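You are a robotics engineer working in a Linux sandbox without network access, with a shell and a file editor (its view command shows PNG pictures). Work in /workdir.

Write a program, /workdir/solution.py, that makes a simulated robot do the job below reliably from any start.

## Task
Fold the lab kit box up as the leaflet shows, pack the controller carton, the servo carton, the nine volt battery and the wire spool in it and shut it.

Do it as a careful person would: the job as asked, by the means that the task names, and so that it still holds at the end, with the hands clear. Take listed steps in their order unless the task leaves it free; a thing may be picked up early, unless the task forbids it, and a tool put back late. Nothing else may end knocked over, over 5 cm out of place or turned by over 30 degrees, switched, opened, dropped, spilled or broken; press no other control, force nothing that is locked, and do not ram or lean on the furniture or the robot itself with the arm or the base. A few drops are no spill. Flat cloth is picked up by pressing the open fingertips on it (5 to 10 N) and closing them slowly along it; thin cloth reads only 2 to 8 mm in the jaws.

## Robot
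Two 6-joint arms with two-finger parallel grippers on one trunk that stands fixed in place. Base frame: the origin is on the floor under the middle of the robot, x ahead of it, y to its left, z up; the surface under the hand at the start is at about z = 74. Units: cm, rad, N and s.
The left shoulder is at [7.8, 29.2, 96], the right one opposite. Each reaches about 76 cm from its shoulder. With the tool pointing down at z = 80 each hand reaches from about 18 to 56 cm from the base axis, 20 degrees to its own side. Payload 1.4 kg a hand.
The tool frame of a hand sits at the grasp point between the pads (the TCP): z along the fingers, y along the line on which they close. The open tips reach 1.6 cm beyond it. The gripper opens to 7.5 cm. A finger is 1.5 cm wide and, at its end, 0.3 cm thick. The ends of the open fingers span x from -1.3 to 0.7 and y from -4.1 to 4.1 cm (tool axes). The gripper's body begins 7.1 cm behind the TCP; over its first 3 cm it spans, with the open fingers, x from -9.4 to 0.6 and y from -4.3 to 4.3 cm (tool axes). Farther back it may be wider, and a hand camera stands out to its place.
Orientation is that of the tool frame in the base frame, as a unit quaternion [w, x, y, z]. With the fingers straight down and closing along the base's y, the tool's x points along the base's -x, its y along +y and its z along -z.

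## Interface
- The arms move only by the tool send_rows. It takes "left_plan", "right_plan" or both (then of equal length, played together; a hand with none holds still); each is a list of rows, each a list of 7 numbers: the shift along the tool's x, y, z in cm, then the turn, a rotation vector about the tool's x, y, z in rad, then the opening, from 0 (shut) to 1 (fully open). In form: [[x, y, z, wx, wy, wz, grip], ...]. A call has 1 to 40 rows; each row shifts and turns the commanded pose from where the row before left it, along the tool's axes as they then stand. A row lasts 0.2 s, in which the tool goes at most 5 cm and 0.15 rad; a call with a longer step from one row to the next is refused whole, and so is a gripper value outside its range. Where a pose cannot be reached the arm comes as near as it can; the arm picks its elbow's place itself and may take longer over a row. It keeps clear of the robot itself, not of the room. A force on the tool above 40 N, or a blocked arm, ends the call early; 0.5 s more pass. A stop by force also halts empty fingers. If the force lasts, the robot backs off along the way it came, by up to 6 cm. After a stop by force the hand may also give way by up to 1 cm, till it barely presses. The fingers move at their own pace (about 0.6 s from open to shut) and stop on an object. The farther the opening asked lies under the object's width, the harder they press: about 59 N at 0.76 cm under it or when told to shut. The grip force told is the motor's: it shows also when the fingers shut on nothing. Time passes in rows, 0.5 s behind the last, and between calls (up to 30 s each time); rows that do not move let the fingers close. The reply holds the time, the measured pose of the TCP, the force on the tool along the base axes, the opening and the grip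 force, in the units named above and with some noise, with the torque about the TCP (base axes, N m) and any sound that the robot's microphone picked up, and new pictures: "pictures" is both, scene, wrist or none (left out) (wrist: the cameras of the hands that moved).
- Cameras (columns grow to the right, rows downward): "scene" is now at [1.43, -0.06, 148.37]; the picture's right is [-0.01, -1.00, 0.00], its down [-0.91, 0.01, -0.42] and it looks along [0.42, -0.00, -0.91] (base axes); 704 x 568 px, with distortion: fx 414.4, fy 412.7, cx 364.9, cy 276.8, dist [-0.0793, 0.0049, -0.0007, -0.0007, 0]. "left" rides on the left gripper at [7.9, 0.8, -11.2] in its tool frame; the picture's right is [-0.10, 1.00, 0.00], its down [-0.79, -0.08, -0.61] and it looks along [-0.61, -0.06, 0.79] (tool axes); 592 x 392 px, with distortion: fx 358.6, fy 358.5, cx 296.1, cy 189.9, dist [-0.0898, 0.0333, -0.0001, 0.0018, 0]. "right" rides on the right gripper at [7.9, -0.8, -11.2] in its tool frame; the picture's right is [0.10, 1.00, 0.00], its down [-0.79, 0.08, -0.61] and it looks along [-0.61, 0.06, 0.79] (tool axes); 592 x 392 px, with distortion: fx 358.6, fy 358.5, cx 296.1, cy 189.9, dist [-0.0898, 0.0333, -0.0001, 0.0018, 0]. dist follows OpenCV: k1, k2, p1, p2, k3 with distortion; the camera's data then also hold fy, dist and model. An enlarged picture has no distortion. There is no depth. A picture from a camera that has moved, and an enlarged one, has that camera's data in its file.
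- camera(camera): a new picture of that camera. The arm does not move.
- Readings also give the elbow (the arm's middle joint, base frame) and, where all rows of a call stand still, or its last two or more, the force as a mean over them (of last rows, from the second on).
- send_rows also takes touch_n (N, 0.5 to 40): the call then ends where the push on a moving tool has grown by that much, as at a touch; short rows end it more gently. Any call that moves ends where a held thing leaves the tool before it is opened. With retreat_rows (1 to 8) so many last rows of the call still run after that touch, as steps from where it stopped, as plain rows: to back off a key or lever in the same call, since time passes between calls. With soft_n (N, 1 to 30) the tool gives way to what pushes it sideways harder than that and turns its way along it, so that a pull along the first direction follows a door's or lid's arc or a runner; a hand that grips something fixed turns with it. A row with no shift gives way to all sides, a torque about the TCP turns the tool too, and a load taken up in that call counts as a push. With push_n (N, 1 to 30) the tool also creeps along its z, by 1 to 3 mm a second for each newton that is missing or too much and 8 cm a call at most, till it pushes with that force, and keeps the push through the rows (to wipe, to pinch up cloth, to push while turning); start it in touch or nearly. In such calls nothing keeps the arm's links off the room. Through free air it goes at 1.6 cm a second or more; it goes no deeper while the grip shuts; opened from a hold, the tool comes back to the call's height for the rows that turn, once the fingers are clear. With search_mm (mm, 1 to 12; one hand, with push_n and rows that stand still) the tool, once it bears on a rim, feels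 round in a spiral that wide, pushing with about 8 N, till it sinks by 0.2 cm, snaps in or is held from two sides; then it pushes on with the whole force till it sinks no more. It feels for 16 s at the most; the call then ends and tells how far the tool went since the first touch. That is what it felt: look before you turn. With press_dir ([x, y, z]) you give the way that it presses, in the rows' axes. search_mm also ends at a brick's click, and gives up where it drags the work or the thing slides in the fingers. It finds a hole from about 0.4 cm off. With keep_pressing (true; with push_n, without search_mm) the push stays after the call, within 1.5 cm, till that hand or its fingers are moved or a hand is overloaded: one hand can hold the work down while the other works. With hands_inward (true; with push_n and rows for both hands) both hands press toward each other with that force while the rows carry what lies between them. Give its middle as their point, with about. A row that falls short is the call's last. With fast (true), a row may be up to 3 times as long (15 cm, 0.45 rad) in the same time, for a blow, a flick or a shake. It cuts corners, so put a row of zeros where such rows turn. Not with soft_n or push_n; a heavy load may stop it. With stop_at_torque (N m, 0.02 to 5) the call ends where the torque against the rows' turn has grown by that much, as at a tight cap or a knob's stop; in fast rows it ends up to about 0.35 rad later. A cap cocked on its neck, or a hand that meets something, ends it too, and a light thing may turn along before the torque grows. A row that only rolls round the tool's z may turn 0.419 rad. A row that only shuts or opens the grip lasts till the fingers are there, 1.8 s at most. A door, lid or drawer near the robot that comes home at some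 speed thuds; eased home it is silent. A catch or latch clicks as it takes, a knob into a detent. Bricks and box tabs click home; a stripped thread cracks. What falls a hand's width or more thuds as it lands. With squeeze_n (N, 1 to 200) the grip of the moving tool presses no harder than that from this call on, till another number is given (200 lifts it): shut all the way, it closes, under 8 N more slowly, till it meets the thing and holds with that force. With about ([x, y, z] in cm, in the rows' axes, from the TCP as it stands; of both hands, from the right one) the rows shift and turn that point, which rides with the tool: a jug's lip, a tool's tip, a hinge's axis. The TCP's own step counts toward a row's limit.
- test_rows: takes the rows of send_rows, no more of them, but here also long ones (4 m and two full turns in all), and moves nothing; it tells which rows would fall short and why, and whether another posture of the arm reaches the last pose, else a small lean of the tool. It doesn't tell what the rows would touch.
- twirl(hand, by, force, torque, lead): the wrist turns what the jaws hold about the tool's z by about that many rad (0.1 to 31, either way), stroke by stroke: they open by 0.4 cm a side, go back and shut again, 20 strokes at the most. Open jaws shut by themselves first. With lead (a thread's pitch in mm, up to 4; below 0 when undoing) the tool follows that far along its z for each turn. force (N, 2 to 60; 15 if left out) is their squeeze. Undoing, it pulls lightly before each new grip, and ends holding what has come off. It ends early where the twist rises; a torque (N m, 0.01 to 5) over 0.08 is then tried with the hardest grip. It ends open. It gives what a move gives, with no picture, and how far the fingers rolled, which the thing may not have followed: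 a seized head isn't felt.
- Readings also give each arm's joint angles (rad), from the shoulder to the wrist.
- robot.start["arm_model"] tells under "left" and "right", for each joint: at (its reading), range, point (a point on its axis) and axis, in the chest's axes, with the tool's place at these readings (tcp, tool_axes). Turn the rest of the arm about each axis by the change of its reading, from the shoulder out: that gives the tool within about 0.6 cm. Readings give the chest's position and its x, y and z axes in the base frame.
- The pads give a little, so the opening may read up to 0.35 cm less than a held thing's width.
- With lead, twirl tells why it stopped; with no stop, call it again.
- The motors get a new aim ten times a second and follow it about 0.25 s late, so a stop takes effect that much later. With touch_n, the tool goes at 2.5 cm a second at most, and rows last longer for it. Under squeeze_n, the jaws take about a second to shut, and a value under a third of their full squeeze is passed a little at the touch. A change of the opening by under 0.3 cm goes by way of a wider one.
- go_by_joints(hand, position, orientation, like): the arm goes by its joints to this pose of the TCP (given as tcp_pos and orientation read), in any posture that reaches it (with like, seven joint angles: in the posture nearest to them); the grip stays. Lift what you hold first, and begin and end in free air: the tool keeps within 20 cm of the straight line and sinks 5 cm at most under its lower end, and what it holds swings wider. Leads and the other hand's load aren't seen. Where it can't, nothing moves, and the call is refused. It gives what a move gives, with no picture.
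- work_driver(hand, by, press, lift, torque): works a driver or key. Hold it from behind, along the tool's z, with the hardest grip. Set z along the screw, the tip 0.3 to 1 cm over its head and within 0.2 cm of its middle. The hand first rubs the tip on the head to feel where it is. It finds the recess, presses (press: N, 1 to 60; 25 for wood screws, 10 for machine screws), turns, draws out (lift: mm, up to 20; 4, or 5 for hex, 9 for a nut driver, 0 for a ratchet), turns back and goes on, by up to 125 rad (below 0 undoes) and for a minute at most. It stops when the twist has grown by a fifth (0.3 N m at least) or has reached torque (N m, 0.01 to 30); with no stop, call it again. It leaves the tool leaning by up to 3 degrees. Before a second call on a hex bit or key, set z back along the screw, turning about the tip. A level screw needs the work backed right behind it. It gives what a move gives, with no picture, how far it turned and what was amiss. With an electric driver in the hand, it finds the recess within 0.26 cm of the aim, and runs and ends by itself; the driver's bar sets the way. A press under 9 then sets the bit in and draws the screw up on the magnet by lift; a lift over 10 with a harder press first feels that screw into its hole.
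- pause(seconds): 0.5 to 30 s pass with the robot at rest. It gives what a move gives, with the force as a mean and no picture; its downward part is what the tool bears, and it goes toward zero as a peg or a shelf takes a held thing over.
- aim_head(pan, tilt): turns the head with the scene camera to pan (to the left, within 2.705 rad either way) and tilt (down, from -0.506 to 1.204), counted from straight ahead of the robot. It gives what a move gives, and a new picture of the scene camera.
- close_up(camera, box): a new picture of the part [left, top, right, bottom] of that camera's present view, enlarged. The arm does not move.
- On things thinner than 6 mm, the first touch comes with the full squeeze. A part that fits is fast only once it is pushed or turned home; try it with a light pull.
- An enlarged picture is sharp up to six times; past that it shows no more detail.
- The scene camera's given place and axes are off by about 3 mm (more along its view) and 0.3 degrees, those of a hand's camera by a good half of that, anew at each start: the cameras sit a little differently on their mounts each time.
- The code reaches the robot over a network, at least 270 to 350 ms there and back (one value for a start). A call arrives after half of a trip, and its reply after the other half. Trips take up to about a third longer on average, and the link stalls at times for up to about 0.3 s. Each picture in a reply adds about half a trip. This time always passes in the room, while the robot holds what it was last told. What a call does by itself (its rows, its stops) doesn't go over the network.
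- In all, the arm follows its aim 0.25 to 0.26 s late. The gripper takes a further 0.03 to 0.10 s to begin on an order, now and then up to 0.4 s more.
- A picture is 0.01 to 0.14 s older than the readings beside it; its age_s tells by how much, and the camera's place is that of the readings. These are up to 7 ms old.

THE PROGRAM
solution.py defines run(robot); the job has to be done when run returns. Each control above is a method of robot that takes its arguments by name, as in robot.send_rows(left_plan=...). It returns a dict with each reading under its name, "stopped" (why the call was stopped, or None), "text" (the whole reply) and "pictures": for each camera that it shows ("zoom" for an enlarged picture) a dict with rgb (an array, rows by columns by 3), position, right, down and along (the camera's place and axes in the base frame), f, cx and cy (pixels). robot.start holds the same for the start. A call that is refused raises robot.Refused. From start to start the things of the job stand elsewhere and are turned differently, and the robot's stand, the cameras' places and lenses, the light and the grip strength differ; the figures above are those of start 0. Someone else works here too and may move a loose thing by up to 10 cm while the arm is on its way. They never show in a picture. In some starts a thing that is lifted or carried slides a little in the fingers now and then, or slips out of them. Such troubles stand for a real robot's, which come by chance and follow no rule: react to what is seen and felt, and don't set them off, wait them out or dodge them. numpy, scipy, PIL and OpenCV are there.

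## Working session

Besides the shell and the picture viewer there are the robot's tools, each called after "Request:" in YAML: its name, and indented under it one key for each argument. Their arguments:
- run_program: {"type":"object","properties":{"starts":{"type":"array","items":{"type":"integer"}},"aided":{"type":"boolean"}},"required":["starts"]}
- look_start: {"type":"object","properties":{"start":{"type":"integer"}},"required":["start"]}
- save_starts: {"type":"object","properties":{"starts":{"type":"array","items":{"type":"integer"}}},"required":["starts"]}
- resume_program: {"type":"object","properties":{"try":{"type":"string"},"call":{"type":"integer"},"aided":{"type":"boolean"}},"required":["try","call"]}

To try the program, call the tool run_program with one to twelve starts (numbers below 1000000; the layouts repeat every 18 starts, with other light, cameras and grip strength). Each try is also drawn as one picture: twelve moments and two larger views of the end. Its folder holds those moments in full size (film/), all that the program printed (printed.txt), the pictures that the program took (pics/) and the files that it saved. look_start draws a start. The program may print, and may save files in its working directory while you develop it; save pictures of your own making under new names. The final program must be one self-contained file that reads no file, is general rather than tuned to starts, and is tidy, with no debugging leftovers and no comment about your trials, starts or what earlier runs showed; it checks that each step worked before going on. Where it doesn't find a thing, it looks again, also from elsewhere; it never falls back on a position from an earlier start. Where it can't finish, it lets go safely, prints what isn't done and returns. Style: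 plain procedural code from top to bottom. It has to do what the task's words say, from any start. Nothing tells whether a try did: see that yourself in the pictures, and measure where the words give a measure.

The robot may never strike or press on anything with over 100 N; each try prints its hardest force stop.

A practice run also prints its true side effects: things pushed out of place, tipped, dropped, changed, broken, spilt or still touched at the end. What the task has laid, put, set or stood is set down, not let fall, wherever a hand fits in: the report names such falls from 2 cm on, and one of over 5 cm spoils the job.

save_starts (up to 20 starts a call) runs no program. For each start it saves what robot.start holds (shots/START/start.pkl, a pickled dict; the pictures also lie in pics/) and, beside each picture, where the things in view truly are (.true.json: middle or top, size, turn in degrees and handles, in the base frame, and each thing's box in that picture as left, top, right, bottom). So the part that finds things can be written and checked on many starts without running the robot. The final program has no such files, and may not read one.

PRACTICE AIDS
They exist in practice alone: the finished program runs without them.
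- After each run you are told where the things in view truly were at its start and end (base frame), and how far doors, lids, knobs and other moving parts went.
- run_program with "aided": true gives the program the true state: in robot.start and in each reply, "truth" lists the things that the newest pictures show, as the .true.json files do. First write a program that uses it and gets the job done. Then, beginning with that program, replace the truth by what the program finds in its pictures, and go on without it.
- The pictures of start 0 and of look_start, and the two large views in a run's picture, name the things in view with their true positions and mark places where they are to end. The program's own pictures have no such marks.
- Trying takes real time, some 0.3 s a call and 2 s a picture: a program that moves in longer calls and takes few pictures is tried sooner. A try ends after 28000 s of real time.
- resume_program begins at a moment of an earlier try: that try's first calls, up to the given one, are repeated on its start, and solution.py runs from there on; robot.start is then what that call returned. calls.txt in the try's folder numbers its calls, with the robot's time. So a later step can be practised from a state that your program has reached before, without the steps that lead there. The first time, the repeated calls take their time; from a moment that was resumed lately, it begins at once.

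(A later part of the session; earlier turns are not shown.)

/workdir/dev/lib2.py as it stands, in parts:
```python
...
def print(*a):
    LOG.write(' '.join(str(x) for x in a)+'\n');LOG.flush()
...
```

View /tmp/packed.png

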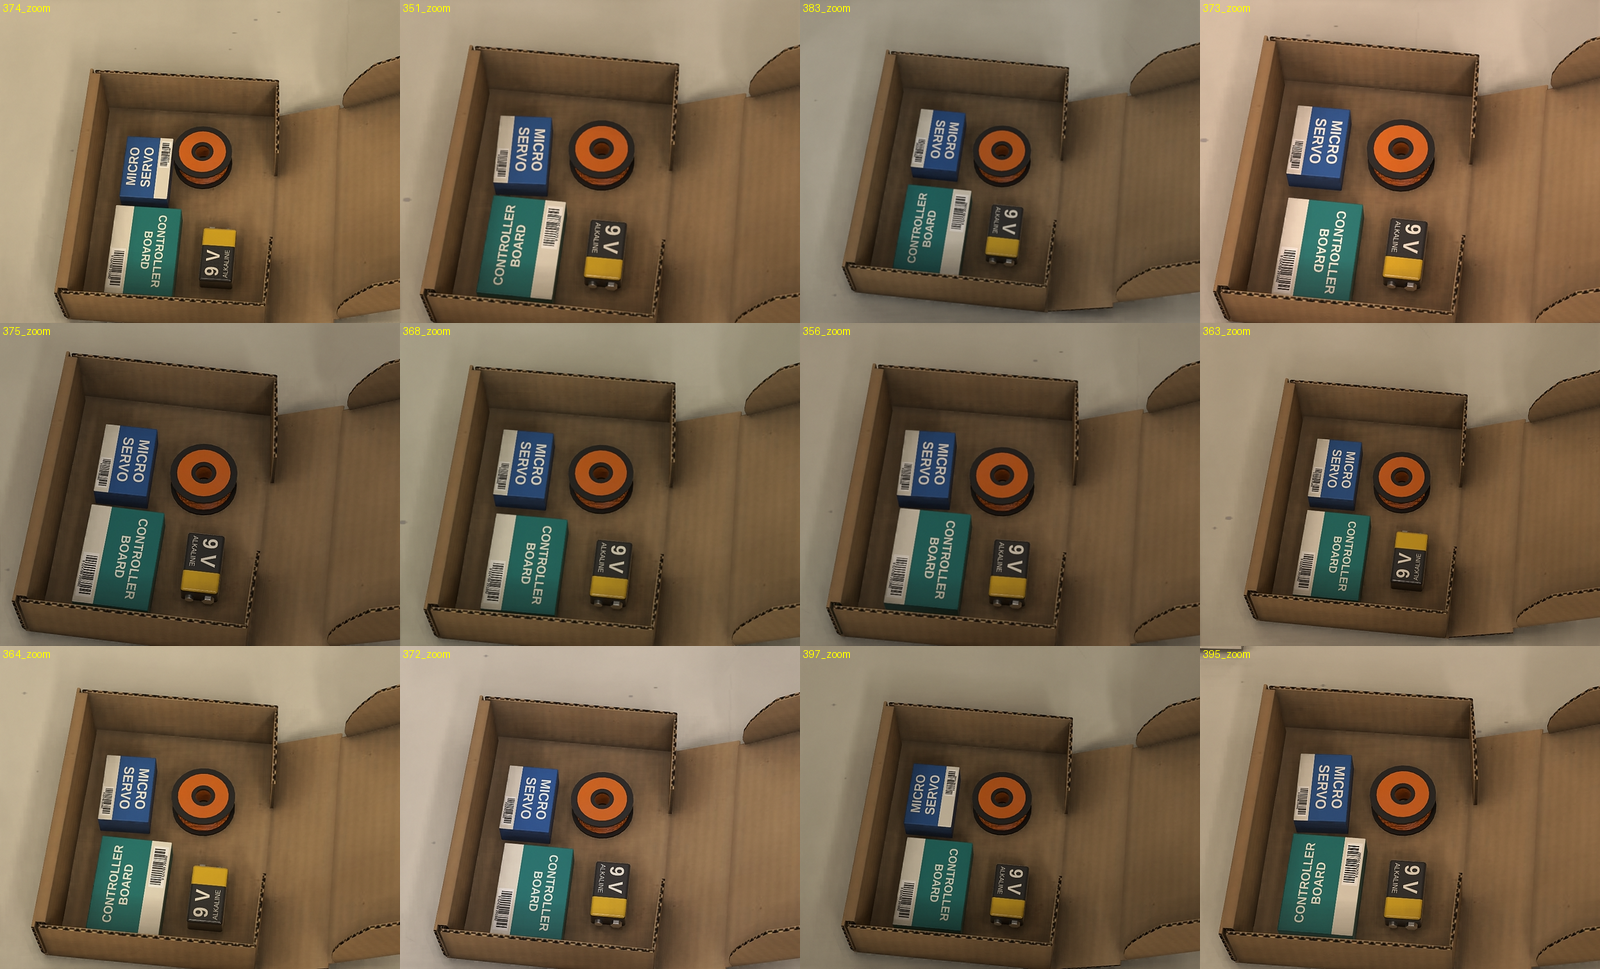

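View /tmp/shut.png

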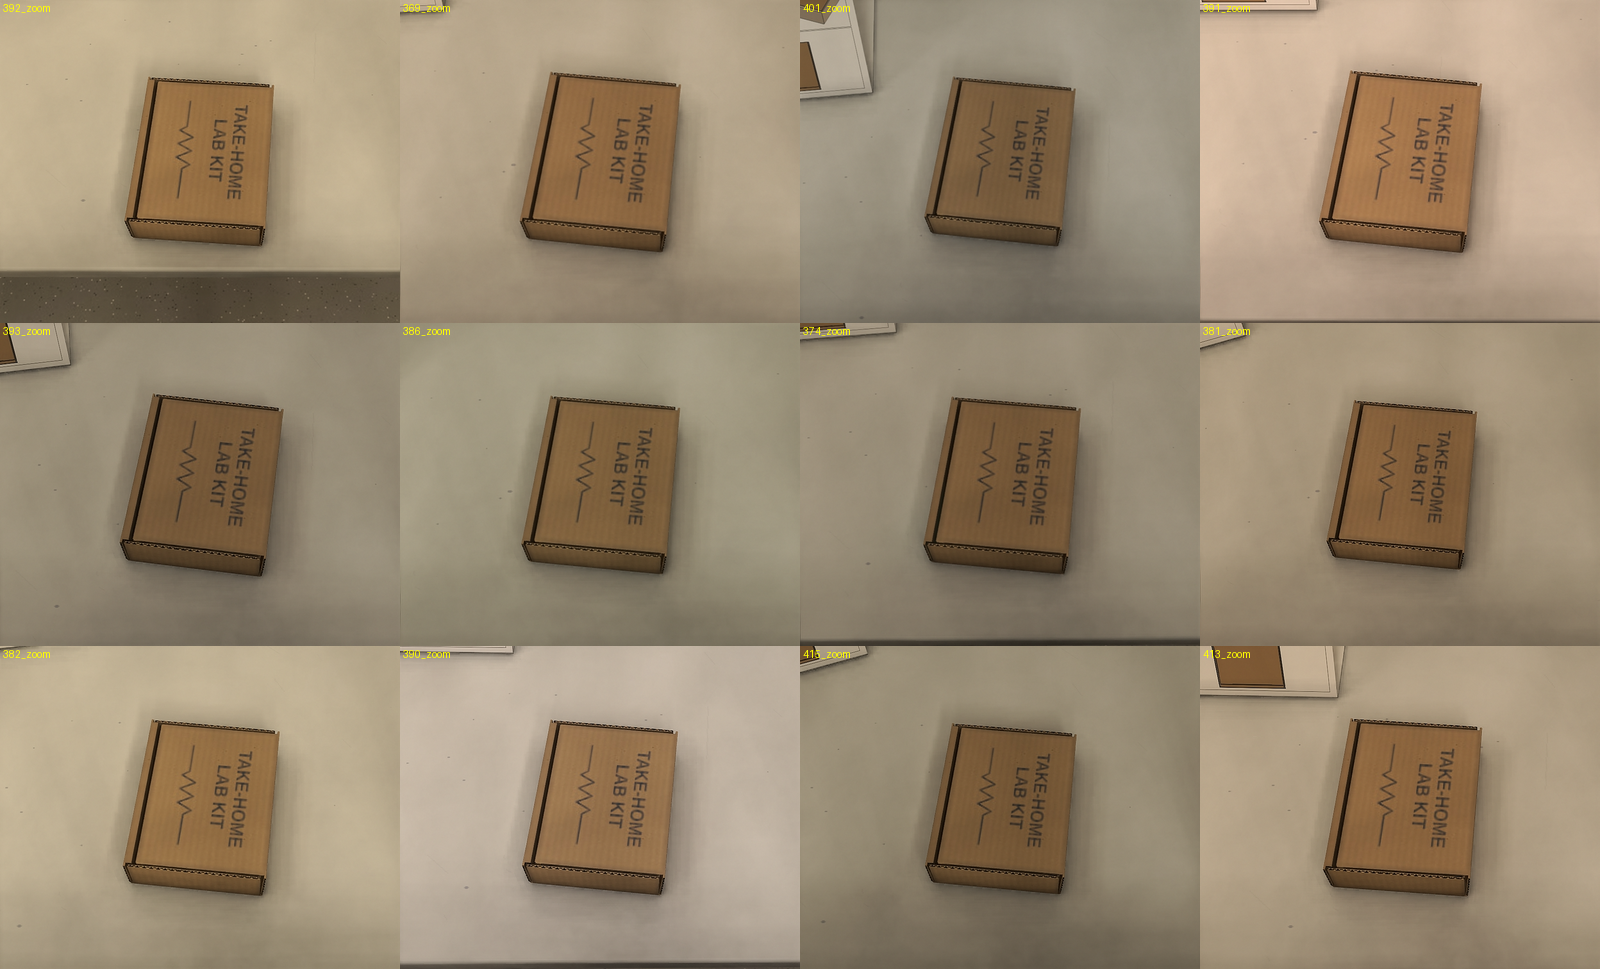

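View /tmp/s111.png

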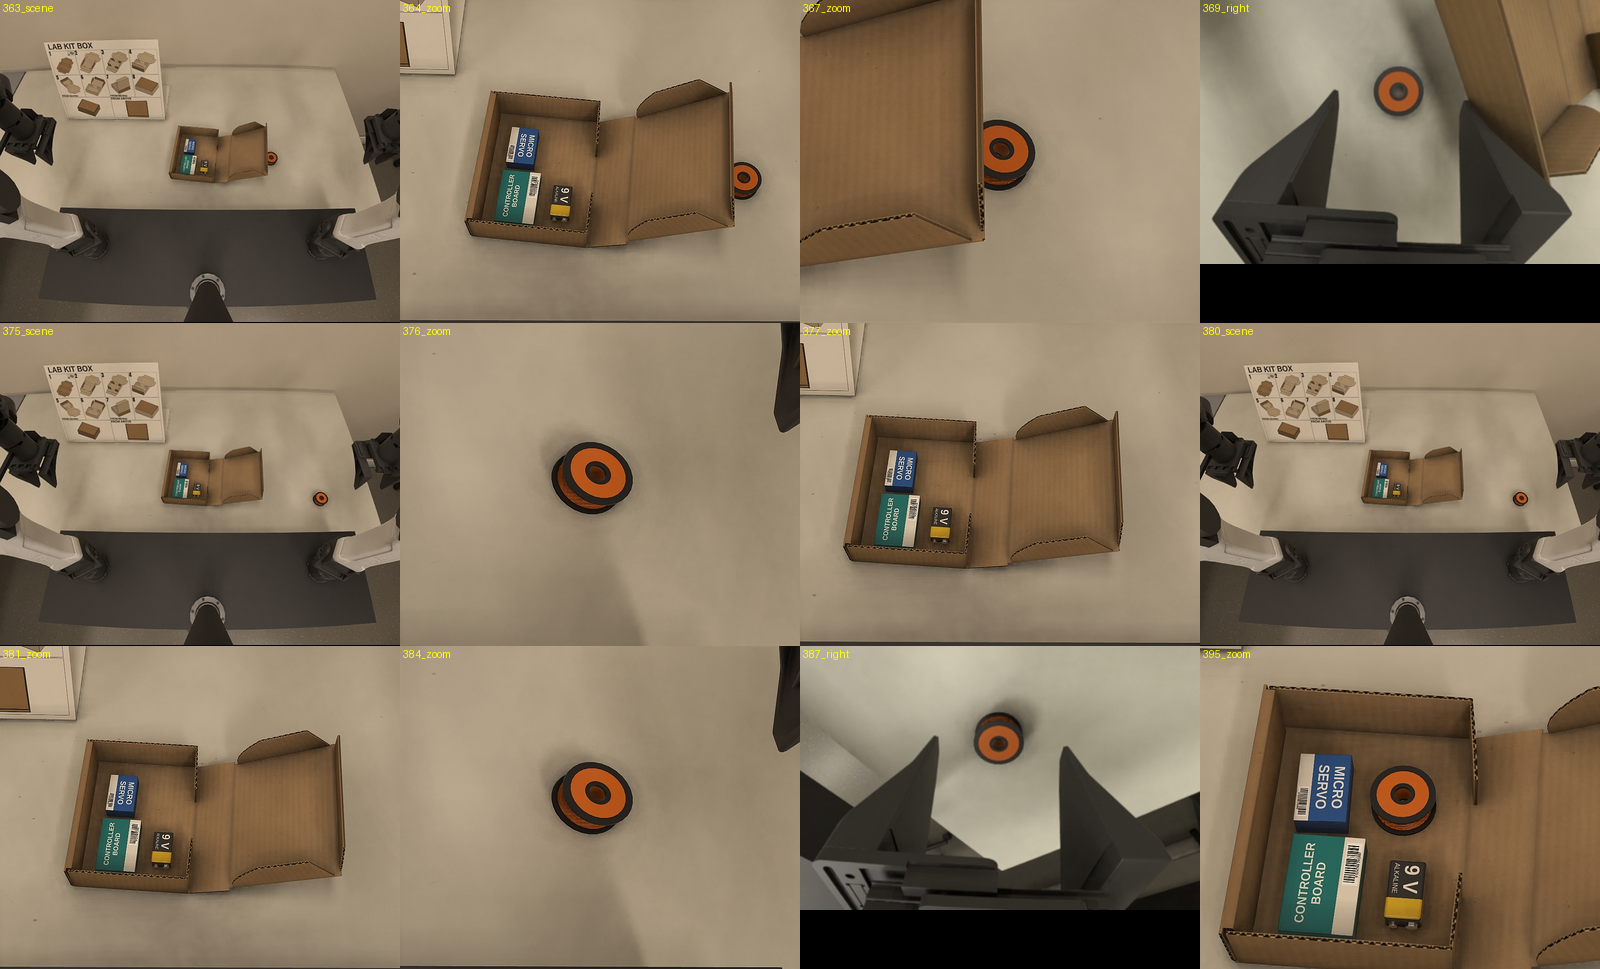

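```bash
cd /workdir; grep -nE "open\(|truth|pickle|imwrite|imread|\.save\(|np\.load|aided|TODO|debug|sleep" solution.py; echo "--- imports"; grep -nE "^(import|from) " solution.py; echo "--- words"; grep -niE "trial|earlier run|start [0-9]|starts|practice|tuned" solution.py; echo "--- prints"; grep -n "print(" solution.py; python3 -m pyflakes solution.py 2>&1 | head; python3 -c "import ast;ast.parse(open('solution.py').read());print('ok')"; sed -n 1,25p solution.py; tail -70 solution.py; for s in $(seq 100 111); do cmp solution.py runs/072_start$s/solution.py; done
```

```text
--- imports
6:import re
7:from itertools import product
8:from types import SimpleNamespace
10:import cv2
11:import numpy as np
12:from scipy.optimize import least_squares
13:from scipy.spatial.transform import Rotation
--- words
--- prints
1586:                print(trouble)
1588:            print("Not done:", ", ".join(what for what, *_ in steps[number:]))
1590:    print("The box is folded, packed and shut.")
python3.13: No module named pyflakes
ok
"""Fold the lab kit box as its leaflet shows, pack the four things in it and shut it.

Units are cm, N and degrees; joint angles are in rad. The box's own frame has its origin under
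the middle of the floor, u toward the right side wall, v toward the lid and z up.
"""
import re
from itertools import product
from types import SimpleNamespace

import cv2
import numpy as np
from scipy.optimize import least_squares
from scipy.spatial.transform import Rotation

TABLE = 74.0
CARD = 0.28
TRIES = 6
U, V, UP = np.eye(3)
SIDE = {"left": 1, "right": -1}
OTHER = {"left": "right", "right": "left"}

# Where the box is brought (x, y, yaw) so that the arms can reach what is to be folded.
FOR_SIDES = (40, 0, -90)
FOR_FRONT = (37, 4, -180)
FOR_WING = {"left": (42, 10, -200), "right": (44, 10, -190)}


# ---------------------------------------------------------------- the whole job

def recover():
    """Set down what is held, let go of the box, clear the hands and find the box again."""
    for hand in SIDE:
        take_stock(hand)
    if link.held:
        hand, link.held = link.held[0], None
        if finger_gap(hand) > 1.5:
            w = arms[hand].last
            move({hand: [varied(w, p=np.r_[w.p[:2], TABLE + 2], step=1)]}, tries=0, touch_n=8)
    for hand in ("right", "left"):
        w = arms[hand].last
        if np.linalg.norm(w.p - resting(hand).p) > 4:
            opening = min(1, finger_gap(hand) / 7.5 + 0.25)
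            move({hand: [varied(w, grip=opening)] * 3 + [backed(w, 5), raised(backed(w, 5), max(0, TABLE + 18 - w.p[2]))]}, squeeze_n=200)
        anchor(hand)
    link.scene = shoot("scene")
    found = find_box(link.scene, box) or box
    shift = box_frame(found) @ np.linalg.inv(box_frame(box))
    for name in filter(is_packed, things):
        things[name][:2] = moved(shift, np.r_[things[name][:2], TABLE])[:2]
    box.update(found)
    look(*link.folds)


def run(robot):
    link.robot, link.reply = robot, robot.start
    box.update({name: 0 for name in PANELS}, x=40, y=0, z=TABLE, yaw=0, pitch=0, roll=0)
    mounts["scene"] = np.zeros(6)
    for hand in SIDE:
        arms[hand] = SimpleNamespace(grip=1)
        set_calibration(hand, np.zeros(17))
        take_stock(hand)
    for hand in SIDE:
        anchor(hand)

    ears = [name for name in PANELS if name.endswith("ear")]
    lid = ["back", "lid"]
    steps = [("find the blank", calibrate, (), []),
             ("clear the table", clear_table, (), []),
             *[(f"raise the {side} side", raise_side, [side], [f"{side} {part}" for part in ("side", "front ear", "back ear")])
               for side in SIDE],
             ("fold in the front ears", fold_ears, ["front"], ears),
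             ("fold in the back ears", fold_ears, ["back"], ears),
             ("roll in the front wall", roll_front, (), ["front"]),
             ("seat the tabs", seat_tabs, (), ["front"]),
             ("lift the lid off the table", lift_lid, (), lid),
             ("fold up the left wing", fold_wing, ["left"], lid + ["left wing"]),
             ("fold up the right wing", fold_wing, ["right"], lid + ["right wing"]),
             ("fold up the flap", fold_flap, (), lid + ["flap"]),
             ("place the box for packing", bring_for_shutting, (), lid),
             *[("pack the " + name, pack, [name], lid) for name in THINGS],
             ("shut the lid", shut_lid, (), lid + ["flap"])]
    for number, (_, step, arguments, link.folds) in enumerate(steps):
        for attempt in range(TRIES + 1):
            try:
                if attempt:
                    recover()
                if attempt < TRIES:
                    step(*arguments)
                    break
            except (Setback, robot.Refused) as trouble:
                print(trouble)
        else:
            print("Not done:", ", ".join(what for what, *_ in steps[number:]))
            return
    print("The box is folded, packed and shut.")
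```

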